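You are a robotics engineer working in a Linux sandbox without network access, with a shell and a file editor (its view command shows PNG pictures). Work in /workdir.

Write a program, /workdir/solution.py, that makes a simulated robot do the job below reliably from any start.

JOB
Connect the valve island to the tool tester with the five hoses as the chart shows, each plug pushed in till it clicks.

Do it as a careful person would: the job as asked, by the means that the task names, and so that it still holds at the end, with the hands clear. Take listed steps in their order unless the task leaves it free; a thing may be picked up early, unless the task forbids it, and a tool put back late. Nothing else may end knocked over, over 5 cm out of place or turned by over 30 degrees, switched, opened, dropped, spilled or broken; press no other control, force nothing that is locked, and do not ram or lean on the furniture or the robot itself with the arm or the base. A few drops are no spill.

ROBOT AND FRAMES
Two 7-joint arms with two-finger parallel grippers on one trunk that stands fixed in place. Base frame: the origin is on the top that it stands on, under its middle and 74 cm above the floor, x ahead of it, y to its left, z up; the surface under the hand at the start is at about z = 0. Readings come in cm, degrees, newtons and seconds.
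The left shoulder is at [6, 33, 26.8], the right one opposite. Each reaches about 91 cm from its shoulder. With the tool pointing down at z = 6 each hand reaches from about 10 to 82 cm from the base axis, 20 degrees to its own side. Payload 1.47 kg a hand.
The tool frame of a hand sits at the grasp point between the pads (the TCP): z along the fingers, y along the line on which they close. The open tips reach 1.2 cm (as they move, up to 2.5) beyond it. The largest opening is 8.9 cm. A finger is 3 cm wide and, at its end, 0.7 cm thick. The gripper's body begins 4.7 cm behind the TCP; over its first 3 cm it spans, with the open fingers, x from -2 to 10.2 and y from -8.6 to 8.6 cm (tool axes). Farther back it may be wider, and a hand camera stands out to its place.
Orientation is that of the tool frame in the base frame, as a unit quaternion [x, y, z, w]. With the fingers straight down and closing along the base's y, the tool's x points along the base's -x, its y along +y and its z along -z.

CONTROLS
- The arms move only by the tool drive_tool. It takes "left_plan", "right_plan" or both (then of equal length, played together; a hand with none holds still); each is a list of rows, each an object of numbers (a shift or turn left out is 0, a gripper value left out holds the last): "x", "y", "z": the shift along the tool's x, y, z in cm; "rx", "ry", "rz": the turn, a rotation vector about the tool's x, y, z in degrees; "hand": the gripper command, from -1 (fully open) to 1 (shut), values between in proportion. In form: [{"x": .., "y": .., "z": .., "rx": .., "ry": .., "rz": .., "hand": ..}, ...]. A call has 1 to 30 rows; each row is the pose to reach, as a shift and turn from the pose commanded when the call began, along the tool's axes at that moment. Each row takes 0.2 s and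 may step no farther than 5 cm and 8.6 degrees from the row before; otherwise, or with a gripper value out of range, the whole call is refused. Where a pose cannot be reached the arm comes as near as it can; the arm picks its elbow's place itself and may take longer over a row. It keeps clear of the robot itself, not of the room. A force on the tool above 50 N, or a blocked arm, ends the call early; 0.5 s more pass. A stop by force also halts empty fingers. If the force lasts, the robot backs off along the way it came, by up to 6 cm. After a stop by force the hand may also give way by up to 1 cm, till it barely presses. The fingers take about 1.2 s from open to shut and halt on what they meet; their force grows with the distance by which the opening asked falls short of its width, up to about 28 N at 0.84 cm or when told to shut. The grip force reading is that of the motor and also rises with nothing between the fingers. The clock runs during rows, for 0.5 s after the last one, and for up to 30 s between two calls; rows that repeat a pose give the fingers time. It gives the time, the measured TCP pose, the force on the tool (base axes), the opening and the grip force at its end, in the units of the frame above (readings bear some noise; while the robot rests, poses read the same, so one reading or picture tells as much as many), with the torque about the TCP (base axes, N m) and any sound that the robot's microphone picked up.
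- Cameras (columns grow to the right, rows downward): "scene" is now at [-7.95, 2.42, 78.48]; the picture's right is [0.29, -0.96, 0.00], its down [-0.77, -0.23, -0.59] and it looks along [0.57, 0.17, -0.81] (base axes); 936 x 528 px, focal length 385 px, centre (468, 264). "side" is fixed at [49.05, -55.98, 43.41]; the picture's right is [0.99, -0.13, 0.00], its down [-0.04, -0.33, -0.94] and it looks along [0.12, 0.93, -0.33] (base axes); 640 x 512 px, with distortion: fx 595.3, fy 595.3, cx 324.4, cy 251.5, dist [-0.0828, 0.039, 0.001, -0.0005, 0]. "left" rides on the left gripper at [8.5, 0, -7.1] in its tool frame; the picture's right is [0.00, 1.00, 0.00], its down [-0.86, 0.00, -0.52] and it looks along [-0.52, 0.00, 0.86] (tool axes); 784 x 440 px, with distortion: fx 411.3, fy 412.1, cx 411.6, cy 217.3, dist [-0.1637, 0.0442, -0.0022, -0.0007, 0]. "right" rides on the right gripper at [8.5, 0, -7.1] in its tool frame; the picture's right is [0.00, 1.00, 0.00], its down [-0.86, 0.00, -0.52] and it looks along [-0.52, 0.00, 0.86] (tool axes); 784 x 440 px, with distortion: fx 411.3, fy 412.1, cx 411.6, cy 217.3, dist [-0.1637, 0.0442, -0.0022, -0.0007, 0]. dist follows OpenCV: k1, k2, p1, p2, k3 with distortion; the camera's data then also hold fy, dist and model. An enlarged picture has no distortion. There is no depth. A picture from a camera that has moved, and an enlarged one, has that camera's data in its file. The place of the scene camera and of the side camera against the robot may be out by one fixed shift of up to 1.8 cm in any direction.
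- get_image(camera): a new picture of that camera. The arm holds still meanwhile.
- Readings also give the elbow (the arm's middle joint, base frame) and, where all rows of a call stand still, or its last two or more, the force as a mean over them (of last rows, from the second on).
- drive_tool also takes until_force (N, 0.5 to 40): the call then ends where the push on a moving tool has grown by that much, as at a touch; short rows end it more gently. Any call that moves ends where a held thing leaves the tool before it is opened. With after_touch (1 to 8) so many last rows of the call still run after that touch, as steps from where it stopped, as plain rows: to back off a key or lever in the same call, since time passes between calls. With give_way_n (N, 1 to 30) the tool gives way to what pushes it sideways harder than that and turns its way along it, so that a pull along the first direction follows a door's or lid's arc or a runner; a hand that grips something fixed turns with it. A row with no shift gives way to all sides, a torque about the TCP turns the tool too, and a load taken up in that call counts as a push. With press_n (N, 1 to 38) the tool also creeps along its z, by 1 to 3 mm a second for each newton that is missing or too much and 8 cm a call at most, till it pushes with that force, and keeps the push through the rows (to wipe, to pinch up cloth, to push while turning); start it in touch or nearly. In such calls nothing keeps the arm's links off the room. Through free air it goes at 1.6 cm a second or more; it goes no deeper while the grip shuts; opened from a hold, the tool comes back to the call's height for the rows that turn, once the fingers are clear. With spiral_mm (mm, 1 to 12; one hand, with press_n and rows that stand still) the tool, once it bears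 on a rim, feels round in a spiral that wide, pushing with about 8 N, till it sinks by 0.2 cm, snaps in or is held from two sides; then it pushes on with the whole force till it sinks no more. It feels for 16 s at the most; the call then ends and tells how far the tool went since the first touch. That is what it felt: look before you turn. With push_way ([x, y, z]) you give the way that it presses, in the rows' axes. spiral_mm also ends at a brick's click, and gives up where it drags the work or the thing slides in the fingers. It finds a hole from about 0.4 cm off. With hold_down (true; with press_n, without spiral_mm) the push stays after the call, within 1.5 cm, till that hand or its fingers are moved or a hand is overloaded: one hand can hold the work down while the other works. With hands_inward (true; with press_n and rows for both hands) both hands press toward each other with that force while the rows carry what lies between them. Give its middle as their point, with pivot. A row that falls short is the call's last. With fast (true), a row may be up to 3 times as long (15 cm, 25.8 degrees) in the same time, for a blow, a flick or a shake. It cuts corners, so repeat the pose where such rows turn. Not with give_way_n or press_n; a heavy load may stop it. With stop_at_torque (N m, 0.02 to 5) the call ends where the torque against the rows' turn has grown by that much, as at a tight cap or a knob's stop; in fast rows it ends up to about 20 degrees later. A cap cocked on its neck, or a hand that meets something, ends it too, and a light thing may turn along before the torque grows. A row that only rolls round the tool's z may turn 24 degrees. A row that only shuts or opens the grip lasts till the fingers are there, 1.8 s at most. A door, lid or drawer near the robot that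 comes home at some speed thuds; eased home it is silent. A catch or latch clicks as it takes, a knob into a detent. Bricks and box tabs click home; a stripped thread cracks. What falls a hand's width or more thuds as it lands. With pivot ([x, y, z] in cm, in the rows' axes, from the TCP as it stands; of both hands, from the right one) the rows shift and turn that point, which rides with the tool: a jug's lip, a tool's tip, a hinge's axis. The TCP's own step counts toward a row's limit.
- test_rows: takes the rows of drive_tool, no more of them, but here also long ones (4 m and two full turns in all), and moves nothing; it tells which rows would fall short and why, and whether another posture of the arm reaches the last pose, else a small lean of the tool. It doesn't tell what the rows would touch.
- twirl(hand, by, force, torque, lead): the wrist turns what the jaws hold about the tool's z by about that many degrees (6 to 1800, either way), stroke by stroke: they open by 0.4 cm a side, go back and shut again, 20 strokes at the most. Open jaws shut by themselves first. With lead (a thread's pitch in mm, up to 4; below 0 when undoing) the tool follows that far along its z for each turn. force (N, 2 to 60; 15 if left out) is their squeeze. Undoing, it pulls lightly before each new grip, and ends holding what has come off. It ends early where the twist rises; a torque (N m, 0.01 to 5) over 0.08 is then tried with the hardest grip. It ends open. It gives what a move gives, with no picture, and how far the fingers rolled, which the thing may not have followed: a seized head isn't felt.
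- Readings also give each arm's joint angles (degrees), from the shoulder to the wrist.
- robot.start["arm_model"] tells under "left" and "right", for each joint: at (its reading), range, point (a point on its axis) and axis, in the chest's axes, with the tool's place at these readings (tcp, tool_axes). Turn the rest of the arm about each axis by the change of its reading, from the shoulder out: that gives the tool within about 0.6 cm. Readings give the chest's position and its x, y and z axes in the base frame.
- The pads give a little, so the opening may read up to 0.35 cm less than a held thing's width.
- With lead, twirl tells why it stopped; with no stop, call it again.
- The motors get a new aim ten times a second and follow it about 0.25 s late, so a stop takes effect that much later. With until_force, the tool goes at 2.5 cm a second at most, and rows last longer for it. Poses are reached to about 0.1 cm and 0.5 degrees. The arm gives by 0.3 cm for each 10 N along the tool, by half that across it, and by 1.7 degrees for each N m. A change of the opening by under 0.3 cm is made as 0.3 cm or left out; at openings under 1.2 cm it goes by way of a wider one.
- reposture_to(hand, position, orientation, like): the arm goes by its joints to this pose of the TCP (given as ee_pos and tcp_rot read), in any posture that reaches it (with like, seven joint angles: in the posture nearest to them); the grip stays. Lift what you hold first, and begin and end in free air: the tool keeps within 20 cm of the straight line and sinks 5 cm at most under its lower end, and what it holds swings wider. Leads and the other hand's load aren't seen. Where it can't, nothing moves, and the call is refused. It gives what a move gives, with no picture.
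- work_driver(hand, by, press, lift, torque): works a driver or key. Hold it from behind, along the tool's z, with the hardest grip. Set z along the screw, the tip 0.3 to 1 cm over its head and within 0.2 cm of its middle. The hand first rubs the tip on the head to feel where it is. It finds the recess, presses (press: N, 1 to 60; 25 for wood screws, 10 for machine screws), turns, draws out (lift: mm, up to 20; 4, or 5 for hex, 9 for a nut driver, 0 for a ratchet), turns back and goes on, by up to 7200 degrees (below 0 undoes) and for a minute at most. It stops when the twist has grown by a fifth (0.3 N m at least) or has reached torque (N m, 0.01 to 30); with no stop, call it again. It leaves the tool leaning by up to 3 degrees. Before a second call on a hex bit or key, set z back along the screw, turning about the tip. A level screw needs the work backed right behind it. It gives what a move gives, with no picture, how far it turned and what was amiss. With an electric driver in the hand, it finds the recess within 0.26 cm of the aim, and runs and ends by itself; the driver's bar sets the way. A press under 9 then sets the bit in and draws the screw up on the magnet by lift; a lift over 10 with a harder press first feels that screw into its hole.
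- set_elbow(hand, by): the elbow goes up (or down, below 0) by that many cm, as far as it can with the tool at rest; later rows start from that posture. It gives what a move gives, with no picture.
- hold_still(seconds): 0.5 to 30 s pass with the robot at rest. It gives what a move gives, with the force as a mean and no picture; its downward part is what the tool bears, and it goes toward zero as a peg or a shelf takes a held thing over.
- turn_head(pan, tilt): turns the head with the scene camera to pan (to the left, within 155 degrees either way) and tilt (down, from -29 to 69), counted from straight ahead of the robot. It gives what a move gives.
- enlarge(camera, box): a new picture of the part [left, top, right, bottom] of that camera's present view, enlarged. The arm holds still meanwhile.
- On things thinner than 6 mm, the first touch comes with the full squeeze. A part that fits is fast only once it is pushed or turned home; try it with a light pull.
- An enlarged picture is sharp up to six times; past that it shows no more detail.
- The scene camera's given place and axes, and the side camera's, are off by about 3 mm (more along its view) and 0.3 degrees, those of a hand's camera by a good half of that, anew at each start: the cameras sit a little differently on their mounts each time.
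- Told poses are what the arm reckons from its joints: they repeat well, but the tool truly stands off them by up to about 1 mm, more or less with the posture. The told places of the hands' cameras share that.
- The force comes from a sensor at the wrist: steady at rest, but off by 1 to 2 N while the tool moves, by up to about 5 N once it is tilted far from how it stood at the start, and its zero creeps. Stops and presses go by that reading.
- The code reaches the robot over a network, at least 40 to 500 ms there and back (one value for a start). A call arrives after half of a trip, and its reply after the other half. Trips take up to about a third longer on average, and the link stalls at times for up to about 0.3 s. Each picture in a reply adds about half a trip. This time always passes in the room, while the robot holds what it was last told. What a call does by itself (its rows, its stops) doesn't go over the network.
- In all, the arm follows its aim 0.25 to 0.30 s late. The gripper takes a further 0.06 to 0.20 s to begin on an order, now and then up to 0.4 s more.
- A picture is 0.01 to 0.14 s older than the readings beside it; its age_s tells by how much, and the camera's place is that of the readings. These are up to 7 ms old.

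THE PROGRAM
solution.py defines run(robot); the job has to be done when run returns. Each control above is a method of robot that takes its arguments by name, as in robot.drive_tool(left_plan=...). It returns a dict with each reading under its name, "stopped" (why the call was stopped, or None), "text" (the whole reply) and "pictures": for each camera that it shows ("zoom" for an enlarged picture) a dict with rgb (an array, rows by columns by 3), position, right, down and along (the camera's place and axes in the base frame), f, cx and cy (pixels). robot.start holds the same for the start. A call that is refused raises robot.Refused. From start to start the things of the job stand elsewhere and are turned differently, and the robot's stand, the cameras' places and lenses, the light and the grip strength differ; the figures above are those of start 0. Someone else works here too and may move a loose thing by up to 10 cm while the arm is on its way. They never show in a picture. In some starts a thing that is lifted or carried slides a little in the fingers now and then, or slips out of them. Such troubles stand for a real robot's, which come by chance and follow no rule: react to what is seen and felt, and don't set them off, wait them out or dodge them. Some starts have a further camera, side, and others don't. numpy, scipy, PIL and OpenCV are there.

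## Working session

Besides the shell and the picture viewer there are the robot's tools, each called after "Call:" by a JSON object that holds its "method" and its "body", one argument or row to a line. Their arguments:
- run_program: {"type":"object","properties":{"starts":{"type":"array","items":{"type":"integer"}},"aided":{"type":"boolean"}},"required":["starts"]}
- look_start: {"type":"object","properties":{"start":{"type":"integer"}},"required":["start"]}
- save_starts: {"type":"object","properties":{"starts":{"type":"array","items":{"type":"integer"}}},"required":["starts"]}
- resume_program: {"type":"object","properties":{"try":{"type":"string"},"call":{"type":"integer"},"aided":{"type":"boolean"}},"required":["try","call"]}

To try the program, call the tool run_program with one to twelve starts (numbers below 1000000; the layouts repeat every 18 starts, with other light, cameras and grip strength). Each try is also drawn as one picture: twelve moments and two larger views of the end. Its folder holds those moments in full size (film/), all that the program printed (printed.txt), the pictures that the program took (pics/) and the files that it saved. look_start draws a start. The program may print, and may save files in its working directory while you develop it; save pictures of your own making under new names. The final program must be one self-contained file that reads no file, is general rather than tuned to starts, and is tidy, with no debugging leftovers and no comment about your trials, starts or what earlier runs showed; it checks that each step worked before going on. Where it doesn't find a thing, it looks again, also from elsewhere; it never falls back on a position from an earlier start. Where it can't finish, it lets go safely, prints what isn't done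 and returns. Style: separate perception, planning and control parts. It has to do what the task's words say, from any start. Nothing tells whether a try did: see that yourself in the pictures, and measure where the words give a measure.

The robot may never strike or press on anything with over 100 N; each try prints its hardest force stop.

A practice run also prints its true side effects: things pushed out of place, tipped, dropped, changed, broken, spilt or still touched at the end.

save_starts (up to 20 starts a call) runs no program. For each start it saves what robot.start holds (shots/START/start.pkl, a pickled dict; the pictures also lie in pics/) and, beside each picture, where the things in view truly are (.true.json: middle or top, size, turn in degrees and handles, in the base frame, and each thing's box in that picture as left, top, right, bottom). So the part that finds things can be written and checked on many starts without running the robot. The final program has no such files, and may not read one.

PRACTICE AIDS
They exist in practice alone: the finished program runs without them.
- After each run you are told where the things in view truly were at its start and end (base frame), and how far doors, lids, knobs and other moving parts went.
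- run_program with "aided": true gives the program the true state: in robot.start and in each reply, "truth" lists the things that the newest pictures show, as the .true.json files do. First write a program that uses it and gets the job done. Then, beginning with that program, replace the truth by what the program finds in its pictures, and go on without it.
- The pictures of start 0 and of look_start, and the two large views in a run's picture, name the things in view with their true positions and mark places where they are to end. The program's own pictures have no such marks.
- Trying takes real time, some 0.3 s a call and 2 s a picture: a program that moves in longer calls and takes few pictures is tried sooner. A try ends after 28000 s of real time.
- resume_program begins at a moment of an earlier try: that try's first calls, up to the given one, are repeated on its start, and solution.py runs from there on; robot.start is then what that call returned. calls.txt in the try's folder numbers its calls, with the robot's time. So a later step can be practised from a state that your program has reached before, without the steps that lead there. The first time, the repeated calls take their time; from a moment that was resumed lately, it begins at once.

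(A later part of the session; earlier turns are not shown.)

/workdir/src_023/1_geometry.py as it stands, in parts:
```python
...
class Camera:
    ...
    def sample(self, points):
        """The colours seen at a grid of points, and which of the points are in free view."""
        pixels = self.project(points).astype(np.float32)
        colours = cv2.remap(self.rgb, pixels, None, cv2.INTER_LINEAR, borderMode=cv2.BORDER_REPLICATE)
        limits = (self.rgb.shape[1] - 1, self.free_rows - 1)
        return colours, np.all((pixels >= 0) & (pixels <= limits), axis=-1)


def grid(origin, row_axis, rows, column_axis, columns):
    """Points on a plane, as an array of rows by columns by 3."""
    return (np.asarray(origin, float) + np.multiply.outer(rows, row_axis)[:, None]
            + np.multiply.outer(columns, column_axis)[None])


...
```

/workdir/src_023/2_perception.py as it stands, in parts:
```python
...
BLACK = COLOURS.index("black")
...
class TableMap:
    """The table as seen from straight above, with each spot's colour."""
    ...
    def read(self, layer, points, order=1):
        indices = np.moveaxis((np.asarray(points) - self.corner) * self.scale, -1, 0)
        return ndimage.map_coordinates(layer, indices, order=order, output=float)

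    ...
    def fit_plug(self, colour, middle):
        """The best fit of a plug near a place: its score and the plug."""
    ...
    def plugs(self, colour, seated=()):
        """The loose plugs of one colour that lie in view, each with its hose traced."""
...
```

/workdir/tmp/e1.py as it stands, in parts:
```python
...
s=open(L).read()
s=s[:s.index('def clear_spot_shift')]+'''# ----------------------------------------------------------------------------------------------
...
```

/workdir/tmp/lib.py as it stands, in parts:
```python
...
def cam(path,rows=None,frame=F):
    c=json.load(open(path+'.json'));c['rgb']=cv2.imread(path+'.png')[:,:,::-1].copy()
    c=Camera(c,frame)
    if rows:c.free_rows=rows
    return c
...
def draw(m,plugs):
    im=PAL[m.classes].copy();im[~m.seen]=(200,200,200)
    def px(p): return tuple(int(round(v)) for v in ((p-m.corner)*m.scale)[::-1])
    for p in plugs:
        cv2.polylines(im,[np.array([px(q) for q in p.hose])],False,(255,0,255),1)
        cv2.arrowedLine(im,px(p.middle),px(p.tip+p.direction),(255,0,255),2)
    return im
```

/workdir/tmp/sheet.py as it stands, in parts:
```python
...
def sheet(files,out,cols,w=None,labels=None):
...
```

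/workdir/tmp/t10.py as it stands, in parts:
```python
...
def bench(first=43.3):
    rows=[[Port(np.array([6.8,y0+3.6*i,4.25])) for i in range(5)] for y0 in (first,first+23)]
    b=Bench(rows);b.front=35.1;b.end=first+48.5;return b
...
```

View /workdir/tmp/s.jpg

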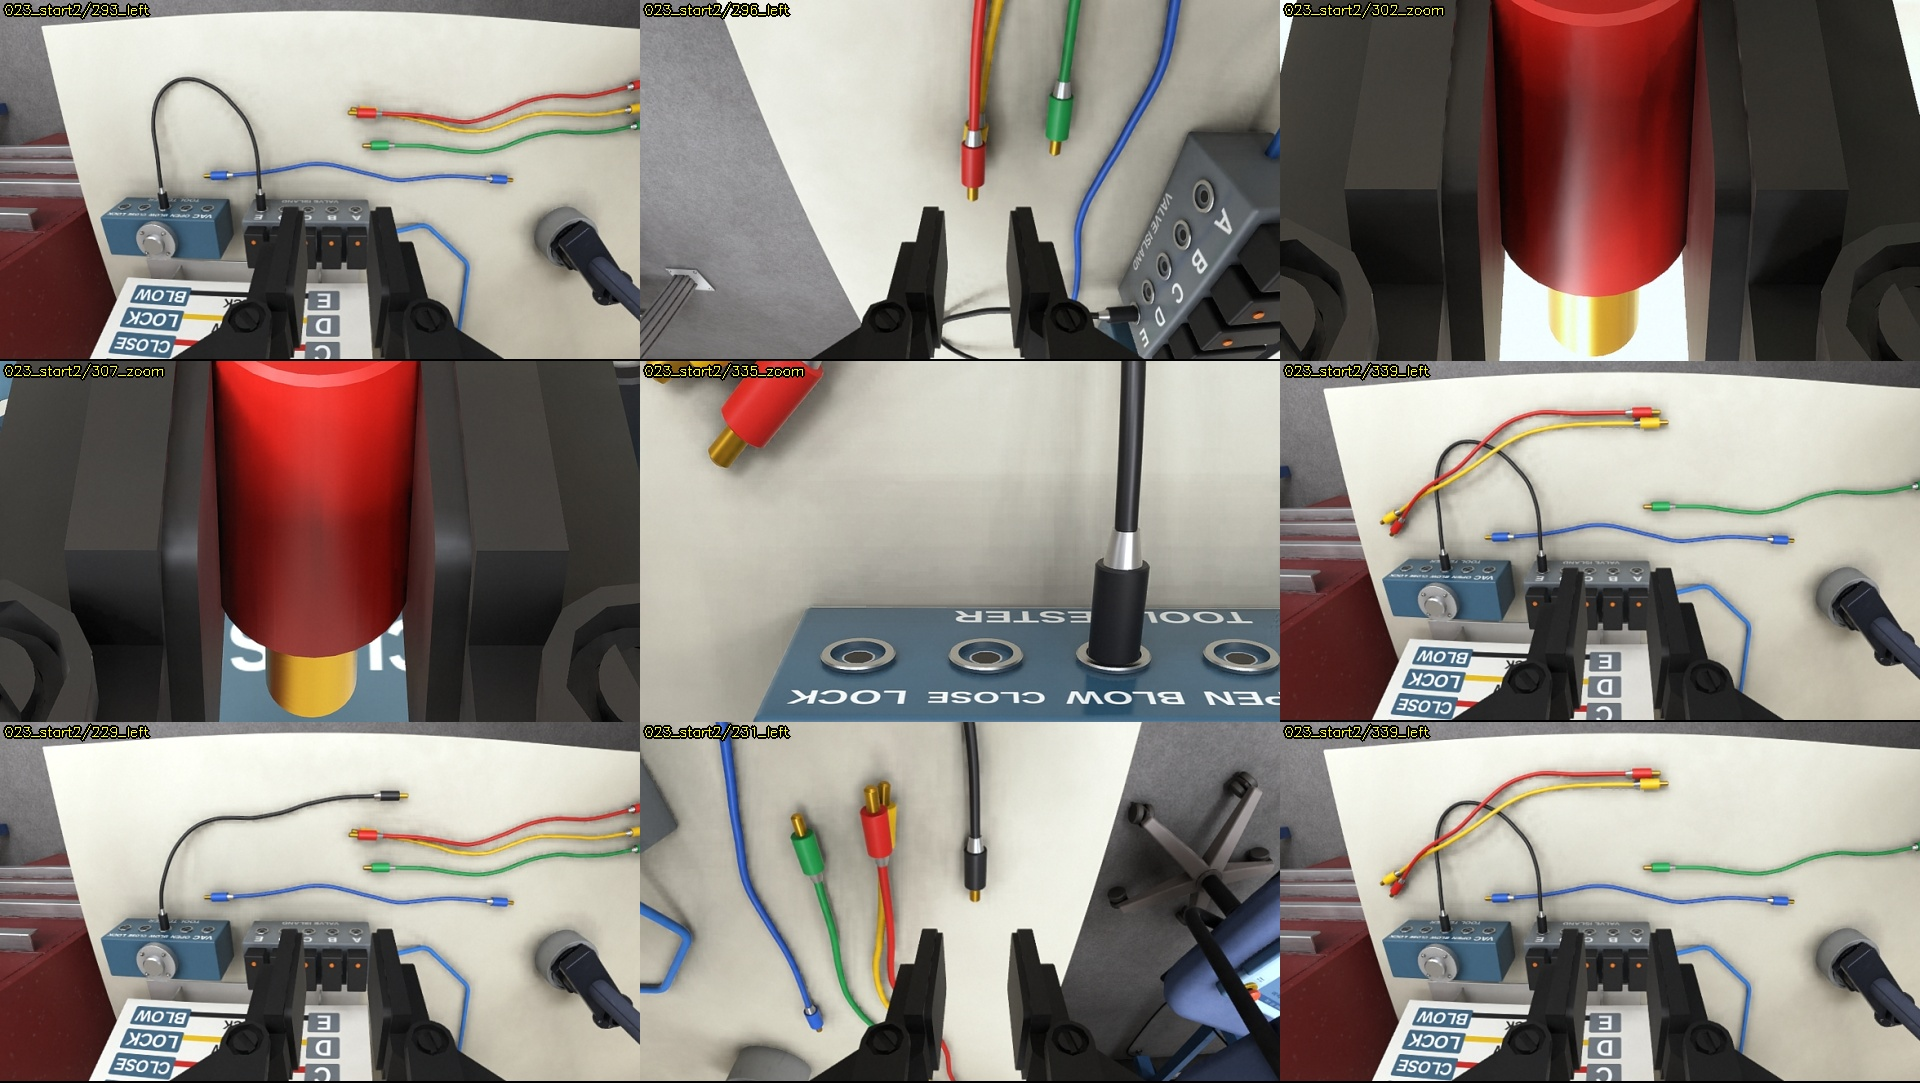

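```bash
cd /workdir && cat tmp/t11.py tmp/lib.py tmp/t10.py; grep -n -A6 'take black \[26.6' runs/023_start2/log.txt | cut -c1-200; grep -n -A6 'take yellow \[24.06' runs/023_start10/log.txt | cut -c1-200
python3 - <<'E'
import re,glob,numpy as np
d=[];
for f in sorted(glob.glob('/workdir/runs/0[12]*/log.txt')):
    if int(f.split('/')[3][:3])<14: continue
    L=open(f).read().split('\n');col=None
    for i,l in enumerate(L):
        if l.startswith('## take'): col=l.split()[2]
        if l.endswith('see_tip<g<connect'):
            t=float(L[i-1].split('[')[1].split()[0]);h=L[i+1].split()[-1]
            e=None if h=='None' else float(h)-t+0.2
            d.append(e)
            if e is None or abs(e)>0.35: print(f.split('/')[3],i,col,e)
v=np.array([e for e in d if e is not None]);print(len(d),np.median(v),np.percentile(v,[2,10,90,98]))
E
```

```text
# close looks that failed: picture + map
exec(open('/workdir/tmp/t10.py').read().split("if __name__")[0]); exec(open('/workdir/src/3_planning.py').read())
import re
from pv import find
def takes(run):
    L=open(f'/workdir/runs/{run}/log.txt').read().split('\n')
    ps=[p for p in pics(run) if not p.split('/')[-1].startswith('000')]
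    calls=[i for i,l in enumerate(L) if re.match(r'\d+ (get_image|enlarge)',l)]
    first=float([l for l in L if l.startswith('   fine')][-1].replace('[',' ').split()[2])
    for i,l in enumerate(L):
        mm=re.match(r'## take (\w+) \[\s*(\S+)\s+(\S+)\s*\] r(\S+) h(\S+) o(\S+) roll(\S+)',l)
        if mm:
            k=np.searchsorted(calls,i)
            if k>=len(calls) or 'look_again' not in L[calls[k]]: continue
            ok=any(x.startswith('   again') for x in L[calls[k]:calls[k]+3])
            yield ps[k],COLOURS.index(mm[1]),np.array([float(mm[2]),float(mm[3])]),[float(v) for v in mm.groups()[3:]],ok,first
def redo(p,col,spot,par,first):
    c=cam(p,255);b=bench(first);m=TableMap(c,b,spot-9,(18,18),22)
    r,h,o,roll=par
    d=-direction_of(h) if r<5 else direction_of(h)
    g=Grasp(Plug(col,spot,d),spot,d,r,o,h,PLUG_LEAN if r==3.5 else 0,roll)
    near=grasps_near(m,g)
    return c,m,near,[grasp_fits(b,m,x,0.0) for x in near],b
if __name__=='__main__':
  ims=[]
  for run in sys.argv[1:]:
    for p,col,spot,par,ok,first in takes(run):
        if ok: continue
        c,m,near,fits,b=redo(p,col,spot,par,first)
        print(p[14:],COLOURS[col],spot,par,[(x.spot-spot,round(crowding(m,x,0),3)) for x in near],fits,m.white)
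        xs=np.arange(396)/22
        colr=c.sample(grid([*(spot-9),0.72],[1,0,0],xs,[0,1,0],xs))[0].astype(np.uint8)[:,:,::-1]
        ims+=[colr.copy(),draw(m,m.plugs(col))]
  sheet(ims[:24],'/workdir/tmp/s.jpg',6,300)
from copy import copy
import json,cv2,numpy as np,glob,time,pickle
exec(open('/workdir/src/1_geometry.py').read()+open('/workdir/src/2_perception.py').read())
np.set_printoptions(precision=2,suppress=True,linewidth=200)
F=turn_about_z(-45)
def cam(path,rows=None,frame=F):
    c=json.load(open(path+'.json'));c['rgb']=cv2.imread(path+'.png')[:,:,::-1].copy()
    c=Camera(c,frame)
    if rows:c.free_rows=rows
    return c
def pics(run,kind=''): return [p[:-4] for p in sorted(glob.glob(f'/workdir/runs/{run}/pics/*{kind}.png'))]
PAL=np.array([[0,0,255],[0,220,255],[0,180,0],[255,60,0],[0,0,0],[255,255,255]],np.uint8)
def draw(m,plugs):
    im=PAL[m.classes].copy();im[~m.seen]=(200,200,200)
    def px(p): return tuple(int(round(v)) for v in ((p-m.corner)*m.scale)[::-1])
    for p in plugs:
        cv2.polylines(im,[np.array([px(q) for q in p.hose])],False,(255,0,255),1)
        cv2.arrowedLine(im,px(p.middle),px(p.tip+p.direction),(255,0,255),2)
    return im
exec(open('/workdir/tmp/lib.py').read())
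import sys
sys.path.insert(0,'/workdir/tmp');from sheet import sheet
def bench(first=43.3):
    rows=[[Port(np.array([6.8,y0+3.6*i,4.25])) for i in range(5)] for y0 in (first,first+23)]
    b=Bench(rows);b.front=35.1;b.end=first+48.5;return b
if __name__=='__main__':
  ims=[]
  for run,n in (('016_start26',159),('016_start26',262),('016_start26',272),('016_start26',282),('016_start9',446)):
    c=cam(f'/workdir/runs/{run}/pics/{n:03d}_left',290)
    m=TableMap(c,bench(),(0.8,0),(42,96),10)
    pl=m.plugs(BLACK)
    print(run,n,m.white,[p.middle for p in pl])
    xs,ys=np.arange(420)/10,np.arange(960)/10
    col=c.sample(grid([0.8,0,0.72],[1,0,0],xs,[0,1,0],ys))[0].astype(np.uint8)[:,:,::-1]
    ims+=[col[120:350,200:900].copy(),draw(m,pl)[120:350,200:900].copy()]
  sheet(ims,'/workdir/tmp/s.jpg',2,900)
277:## take black [26.69 34.72] r3.5 h92  
278-197 276.8 travel<look_again<g p [26.64 36.32 12.58] h92 F [0.14 0.28 0.3 ] w 2.42 q [103, 36, -81, 121, 49, 65, 44]
279-198 get_image look<look_again<g<take
280-   plugs black []
281-   SETBACK the black hose doesn't lie as it did
282-199 278.1 nudge<grip<let_go p [26.66 36.33 12.62] h92 F [0.25 0.13 0.21] w 2.42 q 
283-200 279.4 follow<rise<let_go p [26.59 36.34 19.96] h92 F [ 0.42 -0.42  0.2 ] w 2.42 q [110, 32, -91, 116, 41, 73, 49]
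--
292:## take black [26.66 34.64] r3.5 h91  
293-203 286.1 travel<look_again<g p [26.57 36.3  12.63] h91 F [0.14 0.14 0.8 ] w 2.42 q [103, 36, -81, 121, 48, 65, 43]
294-204 get_image look<look_again<g<take
295-   plugs black []
296-   SETBACK the black hose doesn't lie as it did
297-205 287.3 nudge<grip<let_go p [26.59 36.3  12.64] h91 F [0.3  0.21 0.52] w 2.42 q 
298-206 288.6 follow<rise<let_go p [26.59 36.3  19.96] h91 F [0.28 0.14 0.4 ] w 2.42 q [110, 32, -91, 116, 41, 73, 48]
42:## take yellow [24.06 43.4 ] r14.7 h116  HOIST
43-28 44.9 travel<look_again<g p [24.05 43.41 12.51] h115 F [0.14 0.   0.2 ] w 2.44 q [101, 37, -84, 124, 44, 59, 63]
44-29 get_image look<look_again<g<take
45-   SETBACK the yellow hose doesn't lie as it did
46-30 46.7 nudge<grip<let_go p [24.06 43.43 12.53] h115 F [0.08 0.11 0.27] w 2.44 q 
47-31 48.2 follow<rise<let_go p [24.06 43.37 19.97] h115 F [0.21 0.07 0.1 ] w 2.44 q [108, 34, -95, 119, 37, 69, 67]
48-32 51.9 travel<survey<handle_next p [20.77 62.32 38.53] h-0 F [-0.14 -0.    0.2 ] w 2.44 q [65, 42, -102, 84, 52, 100, -72]
014_start0 286 black None
014_start8 264 yellow -1.740000000000003
014_start8 296 yellow -1.7300000000000033
015_start1 271 red -0.5500000000000271
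015_start18 257 red None
016_start10 422 red None
016_start12 232 red -1.0100000000000187Traceback (most recent call last):
  File "<stdin>", line 9, in <module>
ValueError: could not convert string to float: '33.4,'
```

```bash
cd /workdir && cat > tmp/t14.py <<'E'
exec(open('/workdir/tmp/t10.py').read().split("if __name__")[0]); exec(open('/workdir/src/3_planning.py').read())
p='/workdir/runs/023_start2/pics/231_left';spot=np.array([26.69,34.72])
c=cam(p,255);m=TableMap(c,bench(38.3),spot-9,(18,18),22)
print(m.white, m.fit_plug(BLACK,np.array([26.69,33.8])))
xs=np.arange(396)/22
colr=c.sample(grid([*(spot-9),0.72],[1,0,0],xs,[0,1,0],xs))[0].astype(np.uint8)[:,:,::-1]
sheet([colr.copy(),draw(m,m.plugs(BLACK))],'/workdir/tmp/s.jpg',2,800)
E
python3 tmp/t14.py
python3 - <<'E'
import re,glob,numpy as np
d=[];
for f in sorted(glob.glob('/workdir/runs/0[12]*/log.txt')):
    if int(f.split('/')[3][:3])<14: continue
    L=open(f).read().split('\n');col=None
    for i,l in enumerate(L):
        if l.startswith('## take'): col=l.split()[2]
        if l.endswith('see_tip<g<connect') and L[i-1].startswith('   tip') and L[i+1].startswith('   held'):
            t=float(L[i-1].split('[')[1].split()[0]);h=L[i+1].split()[-1]
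            e=None if h=='None' else float(h)-t+0.2
            d.append(e)
            nxt=[x[10:19] for x in L[i:i+150] if x.startswith('   pushed')][:2]
            nh=[x.split()[-1][:5] for x in L[i+2:i+20] if x.startswith('   held')][:1]
            if e is None or abs(e)>0.35: print(f.split('/')[3],i,col,e and round(e,2),nh,nxt)
v=np.array([e for e in d if e is not None]);print(len(d),np.median(v),np.percentile(v,[2,10,90,98]))
E
```

```text
[235.69 235.87 224.84] (np.float64(1.2211331110687758), Plug(colour=4, middle=array([26.61, 33.73]), direction=array([ 0.03, -1.  ]), covered=0.0))
014_start0 286 black None ['-3.72'] ['True 1.14', 'True 1.05']
014_start8 264 yellow -1.74 ['-3.86'] ['False 0.0', 'False 0.0']
014_start8 296 yellow -1.73 ['-3.92'] ['False 0.0', 'False 0.0']
015_start1 271 red -0.55 ['-4.24'] ['False -0.', 'False 0.0']
015_start18 257 red None ['-3.54'] ['True 1.05', 'True 0.97']
016_start10 422 red None ['-3.86'] ['True 0.97', 'True 1.01']
016_start12 232 red -1.01 ['-3.68'] ['True 1.08', 'True 1.15']
019_start10 277 red None ['-3.56'] ['False -0.', 'False -0.']
019_start28 341 green 0.46 ['None'] ['False 0.1', 'False 0.0']
023_start10 467 yellow -0.36 ['-4.00'] ['False -0.', 'False -0.']
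023_start2 393 red -1.78 ['None'] ['False 0.5']
288 -0.01000000000004081 [-0.3402 -0.16    0.12    0.22  ]
```

View /workdir/tmp/s.jpg

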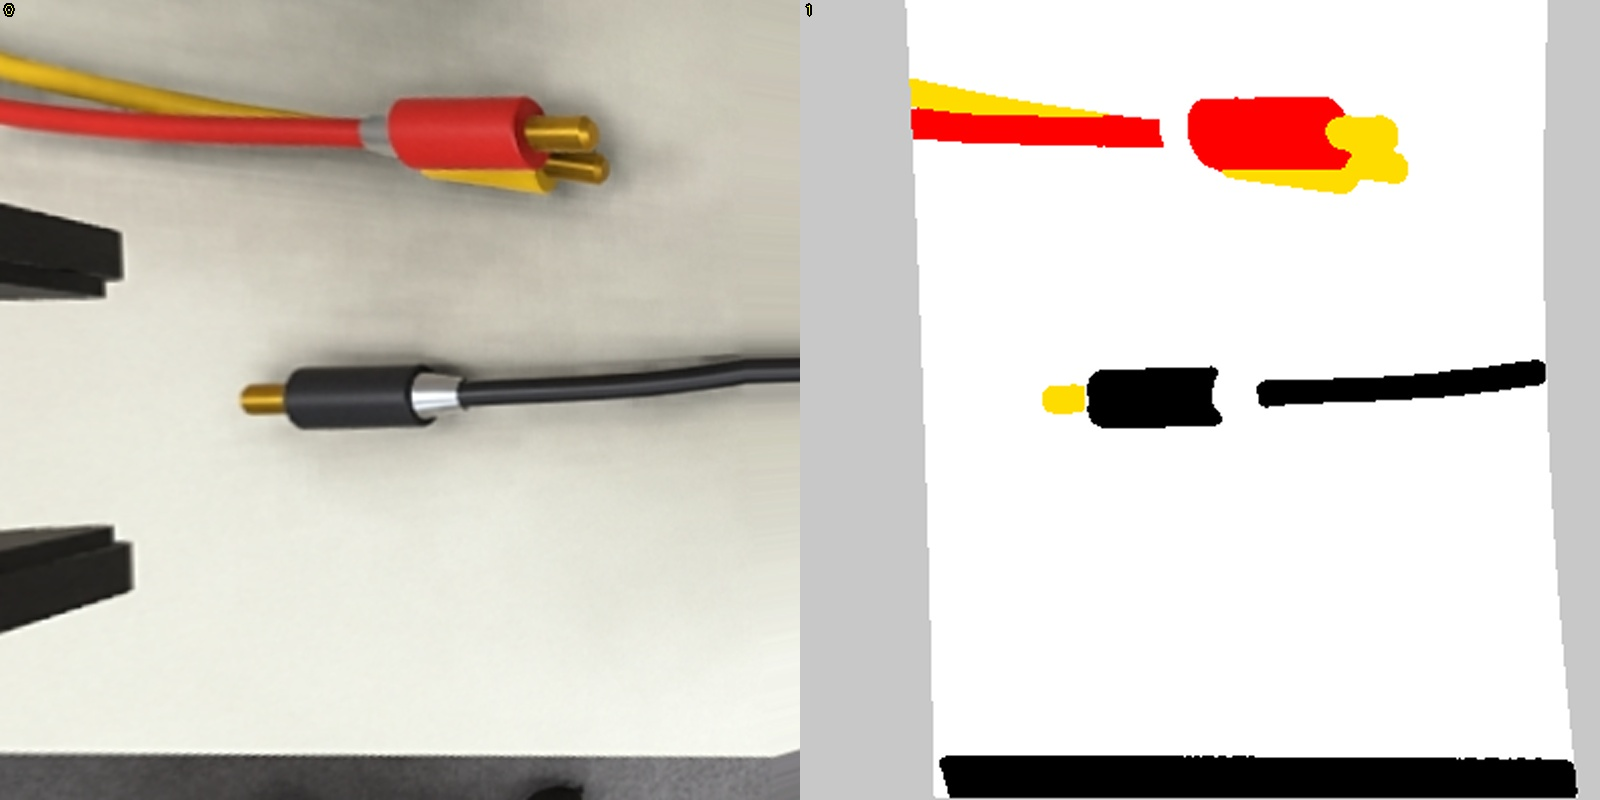

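```bash
cd /workdir && grep -E '^   (port|aim|pushed|held tip|tip|fine)' runs/023_start10/log.txt | uniq | cut -c1-100 | head -70; for s in 2 15 17 8 7; do grep -E '^   (aim)' runs/023_start$s/log.txt | tr -s ' ' | tr '\n' ' '; echo; done
```

```text
   fine [ 6.82 66.31  4.41  6.89 80.61  4.41]
   fine [ 6.82 43.28  4.39  6.88 57.62  4.39]
   port 8 [ 6.87 77.04  4.41]
   tip [-3.41 -0.    2.66]
   held tip -3.720000000000038
   tip [-3.41 -0.    2.66]
   held tip -3.7400000000000375
   pushed False -0.00 [-0.38  0.12  0.11]
   tip [-3.41 -0.    2.66]
   held tip -3.9400000000000333
   pushed False -0.01 [-0.46 -0.08 -0.01]
   tip [-3.41 -0.    2.66]
   held tip -4.040000000000031
   pushed True 1.04 [-1.78  0.04  0.03]
   aim [0. 0. 0.]
   port 2 [ 6.85 50.45  4.39]
   tip [-3.47 -0.    2.56]
   held tip -3.8000000000000362
   tip [-3.47 -0.    2.56]
   held tip -4.08000000000003
   pushed False -0.00 [-0.41  0.02  0.03]
   tip [-3.47 -0.    2.56]
   held tip -4.10000000000003
   pushed False -0.00 [-0.4  -0.02 -0.01]
   tip [-3.47 -0.    2.56]
   held tip -4.060000000000031
   pushed True 0.94 [-1.69  0.04  0.  ]
   aim [0. 0. 0.]
   port 9 [ 6.89 80.61  4.41]
   tip [-3.44  0.    2.55]
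   held tip -4.000000000000032
   tip [-3.44  0.    2.55]
   held tip -4.000000000000032
   pushed False -0.00 [-0.34  0.1   0.02]
   tip [-3.44  0.    2.55]
   held tip -4.000000000000032
   pushed False -0.01 [-0.35  0.07 -0.06]
   tip [-3.44  0.    2.55]
   held tip -4.0200000000000315
   pushed True 1.09 [-1.63  0.07 -0.12]
   aim [-0.17  0.04 -0.2 ]
   port 3 [ 6.86 54.03  4.39]
   tip [-3.49 -0.    2.52]
   held tip -3.7800000000000367
   tip [-3.49 -0.    2.52]
   held tip -3.7000000000000384
   pushed True 0.94 [-1.44  0.02 -0.03]
   aim [-0.24  0.05 -0.22]
   port 6 [ 6.84 69.89  4.41]
   tip [-3.39  0.    2.58]
   held tip -3.540000000000042
   tip [-3.39  0.    2.58]
   held tip -3.660000000000039
   pushed True 0.98 [-1.42 -0.03  0.11]
   aim [-0.3   0.03 -0.16]
   port 0 [ 6.82 43.28  4.39]
   tip [-3.44 -0.    2.57]
   held tip -3.6400000000000396
   tip [-3.44 -0.    2.57]
   held tip -3.62000000000004
   pushed True 1.01 [-1.34 -0.05 -0.01]
   aim [-0.32  0.01 -0.17]
   port 7 [ 6.85 73.46  4.41]
   tip [-3.47  0.    2.56]
   held tip -3.7000000000000384
   tip [-3.47  0.    2.56]
   held tip -3.760000000000037
   pushed True 1.08 [-1.31  0.01 -0.02]
   aim [-0.33  0.01 -0.18]
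   port 4 [ 6.88 57.62  4.39]
 aim [-0.08 0.01 -0.02]  aim [-0.09 0. -0.01]  aim [-0.09 0. -0.01]  aim [-0.11 0.02 0. ]  aim [-0.11 0. -0.02]  aim [-0.17 0.03 -0.11]  aim [-0.17 0.01 -0.13]  aim [-0.18 0. -0.15]  aim [-0.18 -0.01 -0.15]  aim [-0.1 -0. -0.12]  aim [-0.16 0. -0.13] 
 aim [-0.07 -0.02 -0.05]  aim [-0.2 -0.02 -0.09]  aim [-0.16 -0.02 -0.07]  aim [-0.25 -0.03 -0.13]  aim [-0.23 -0.02 -0.13]  aim [-0.31 -0.04 -0.15]  aim [-0.22 -0.03 -0.16]  aim [-0.29 -0.03 -0.2 ]  aim [-0.26 -0.04 -0.19]  aim [-0.31 -0.03 -0.24] 
 aim [-0.09 -0.02 0.01]  aim [-0.18 -0.02 -0.04]  aim [-0.11 -0.02 0. ]  aim [-0.19 -0.01 -0.06]  aim [-0.16 -0.01 -0.02]  aim [-0.22 -0.03 -0.06]  aim [-0.17 -0.06 -0.06]  aim [-0.22 -0.04 -0.16]  aim [-0.19 -0.03 -0.11]  aim [-0.21 -0.03 -0.21] 
 aim [-0.09 0.01 0. ]  aim [-0.13 0.01 -0.01]  aim [-0.15 0.01 -0.12]  aim [-0.15 0.01 -0.12]  aim [-0.17 0.01 -0.1 ]  aim [-0.17 0.01 -0.13]  aim [-0.18 0.02 -0.13]  aim [-0.17 0.02 -0.17]  aim [-0.18 0. -0.17]  aim [-0.18 0. -0.17] 
 aim [-0.1 0.02 -0.02]  aim [-0.2 0.01 0.01]  aim [-0.23 0.05 -0.05]  aim [-0.23 0.04 -0.08]  aim [-0.23 0.02 -0.14]  aim [-0.32 0.04 -0.12]  aim [-0.27 -0.02 -0.14]  aim [-0.25 -0.05 -0.16]  aim [-0.25 -0.06 -0.18]  aim [-0.3 -0.05 -0.19] 
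```

```bash
cd /workdir && python3 - <<'E'
import re,glob,numpy as np
from collections import Counter
for f in sorted(glob.glob('/workdir/runs/0[12]*/log.txt')):
    if int(f.split('/')[3][:3])<15: continue
    s=open(f).read();out=[]
    fine=re.findall(r'   fine \[(.*)\]',s)
    if not fine: continue
    for blk in s.split('\n   port ')[1:]:
        p=re.findall(r'pushed (\w+)',blk)
        out.append(str(len(p))+('' if p and p[-1]=='True' else 'x'))
    m=re.search(r'## mount (.*)',s)
    print(f.split('/')[3],[x.split()[2] for x in fine],m and m[1],' '.join(out))
E
```

```text
015_start1 ['4.11', '4.23'] None 2 11x 1 1 1 1 1 1 1 1 3
015_start11 ['4.28', '4.35'] None 1 1 1 1 1 1 1 1 1 1
015_start13 ['4.12', '4.16'] None 1 3 2 1 1 1 1 1 0x 0x 1 1
015_start18 ['4.36', '4.3'] None 0x 1 1 1 1 1 1 3 1 1 1
015_start2 ['4.18', '4.11'] None 
015_start26 ['4.', '4.06'] None 
015_start3 ['4.3', '4.28'] None 1 1 1 1 1 1 1 1 1 1
015_start5 ['4.19', '4.17'] None 1 1 1 1 1 1 1 1 1 1
016_start1 ['4.19', '4.26'] [ 0.12  0.24 -0.14] 1 1 1 1 1 1 0x 0x 1 1 1 1
016_start10 ['4.33', '4.28'] [ 0.17  0.19 -0.39] 1 1 1 1 1 1 1 1 1 1
016_start12 ['4.43', '4.53'] [-0.1   0.   -0.38] 1 1 1 1 4x 1 1 1 1 4
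016_start2 ['4.26', '4.22'] [ 0.02  0.   -0.1 ] 
016_start26 ['4.26', '4.23'] [ 0.21 -0.02 -0.38] 1 1 1 1 1 1 1 1 1 1
016_start6 ['4.23', '4.2'] [ 0.17  0.09 -0.03] 1 1 1 1 1 1 1 1 1 1
016_start7 ['4.32', '4.3'] [-0.07  0.02  0.07] 1 1 1 1 1 1 1 1 1 1
016_start9 ['4.35', '4.3'] [ 0.05  0.03 -0.26] 1 1 1 1 1 1 1 1 0x 0x 1 1
018_start10 ['4.36', '4.34'] [ 0.09  0.15 -0.36] 1
018_start14 ['4.25', '4.21'] [ 0.03 -0.19  0.34] 1 1 1 0x 0x 1 1 1 1 1 3 1
018_start2 ['4.28', '4.31'] [ 0.05  0.   -0.15] 1
018_start26 ['4.28', '4.32'] [ 0.22 -0.03 -0.34] 1 1 1 1 1 1 1 1 1 1
019_start10 ['4.32', '4.4'] [ 0.05  0.15 -0.34] 1 5 1 1 1 1 1 1 1 1
019_start15 ['4.26', '4.22'] [ 0.05  0.07 -0.17] 1 0x 0x 1 1 1 1 2 1 1
019_start17 ['4.16', '4.32'] [ 0.07  0.07 -0.27] 1 1 1 1 1 1
019_start2 ['4.28', '4.2'] [ 0.03  0.03 -0.14] 1 1 1 1 1 1 1 1
019_start20 ['4.35', '4.36'] [-0.05 -0.15 -0.12] 1 1 1 1 1 1 1 1 1 1
019_start28 ['4.41', '4.41'] [ 0.19 -0.05  0.  ] 1 1 1 10 1 1 1 1 1 1
020_start10 ['4.25', '4.32'] [ 0.1   0.17 -0.34] 
020_start15 ['4.33', '4.32'] [ 0.05  0.07 -0.17] 
020_start17 ['4.22', '4.11'] [ 0.1   0.1  -0.22] 
020_start2 ['4.26', '4.21'] [ 0.05  0.   -0.1 ] 
023_start10 ['4.41', '4.39'] [ 0.1   0.21 -0.43] 3 3 3 1 1 1 1 1 1 1
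023_start15 ['4.31', '4.37'] [ 0.05  0.05 -0.24] 1 1 1 1 1 1 1 1 1 1
023_start17 ['4.17', '4.33'] [ 0.03  0.07 -0.26] 1 1 1 1 1 1 1 1 1 1
023_start2 ['4.23', '4.22'] [ 0.02  0.02 -0.1 ] 1 0x 0x 1 1x 1 1 1 1 1 1 1 1
023_start7 ['4.25', '4.28'] [-0.02  0.07  0.15] 1 1 1 1 1 1 1 1 1 1
023_start8 ['4.31', '4.25'] [ 0.31  0.05 -0.14] 1 1 1 1 1 1 1 1 1 1
```

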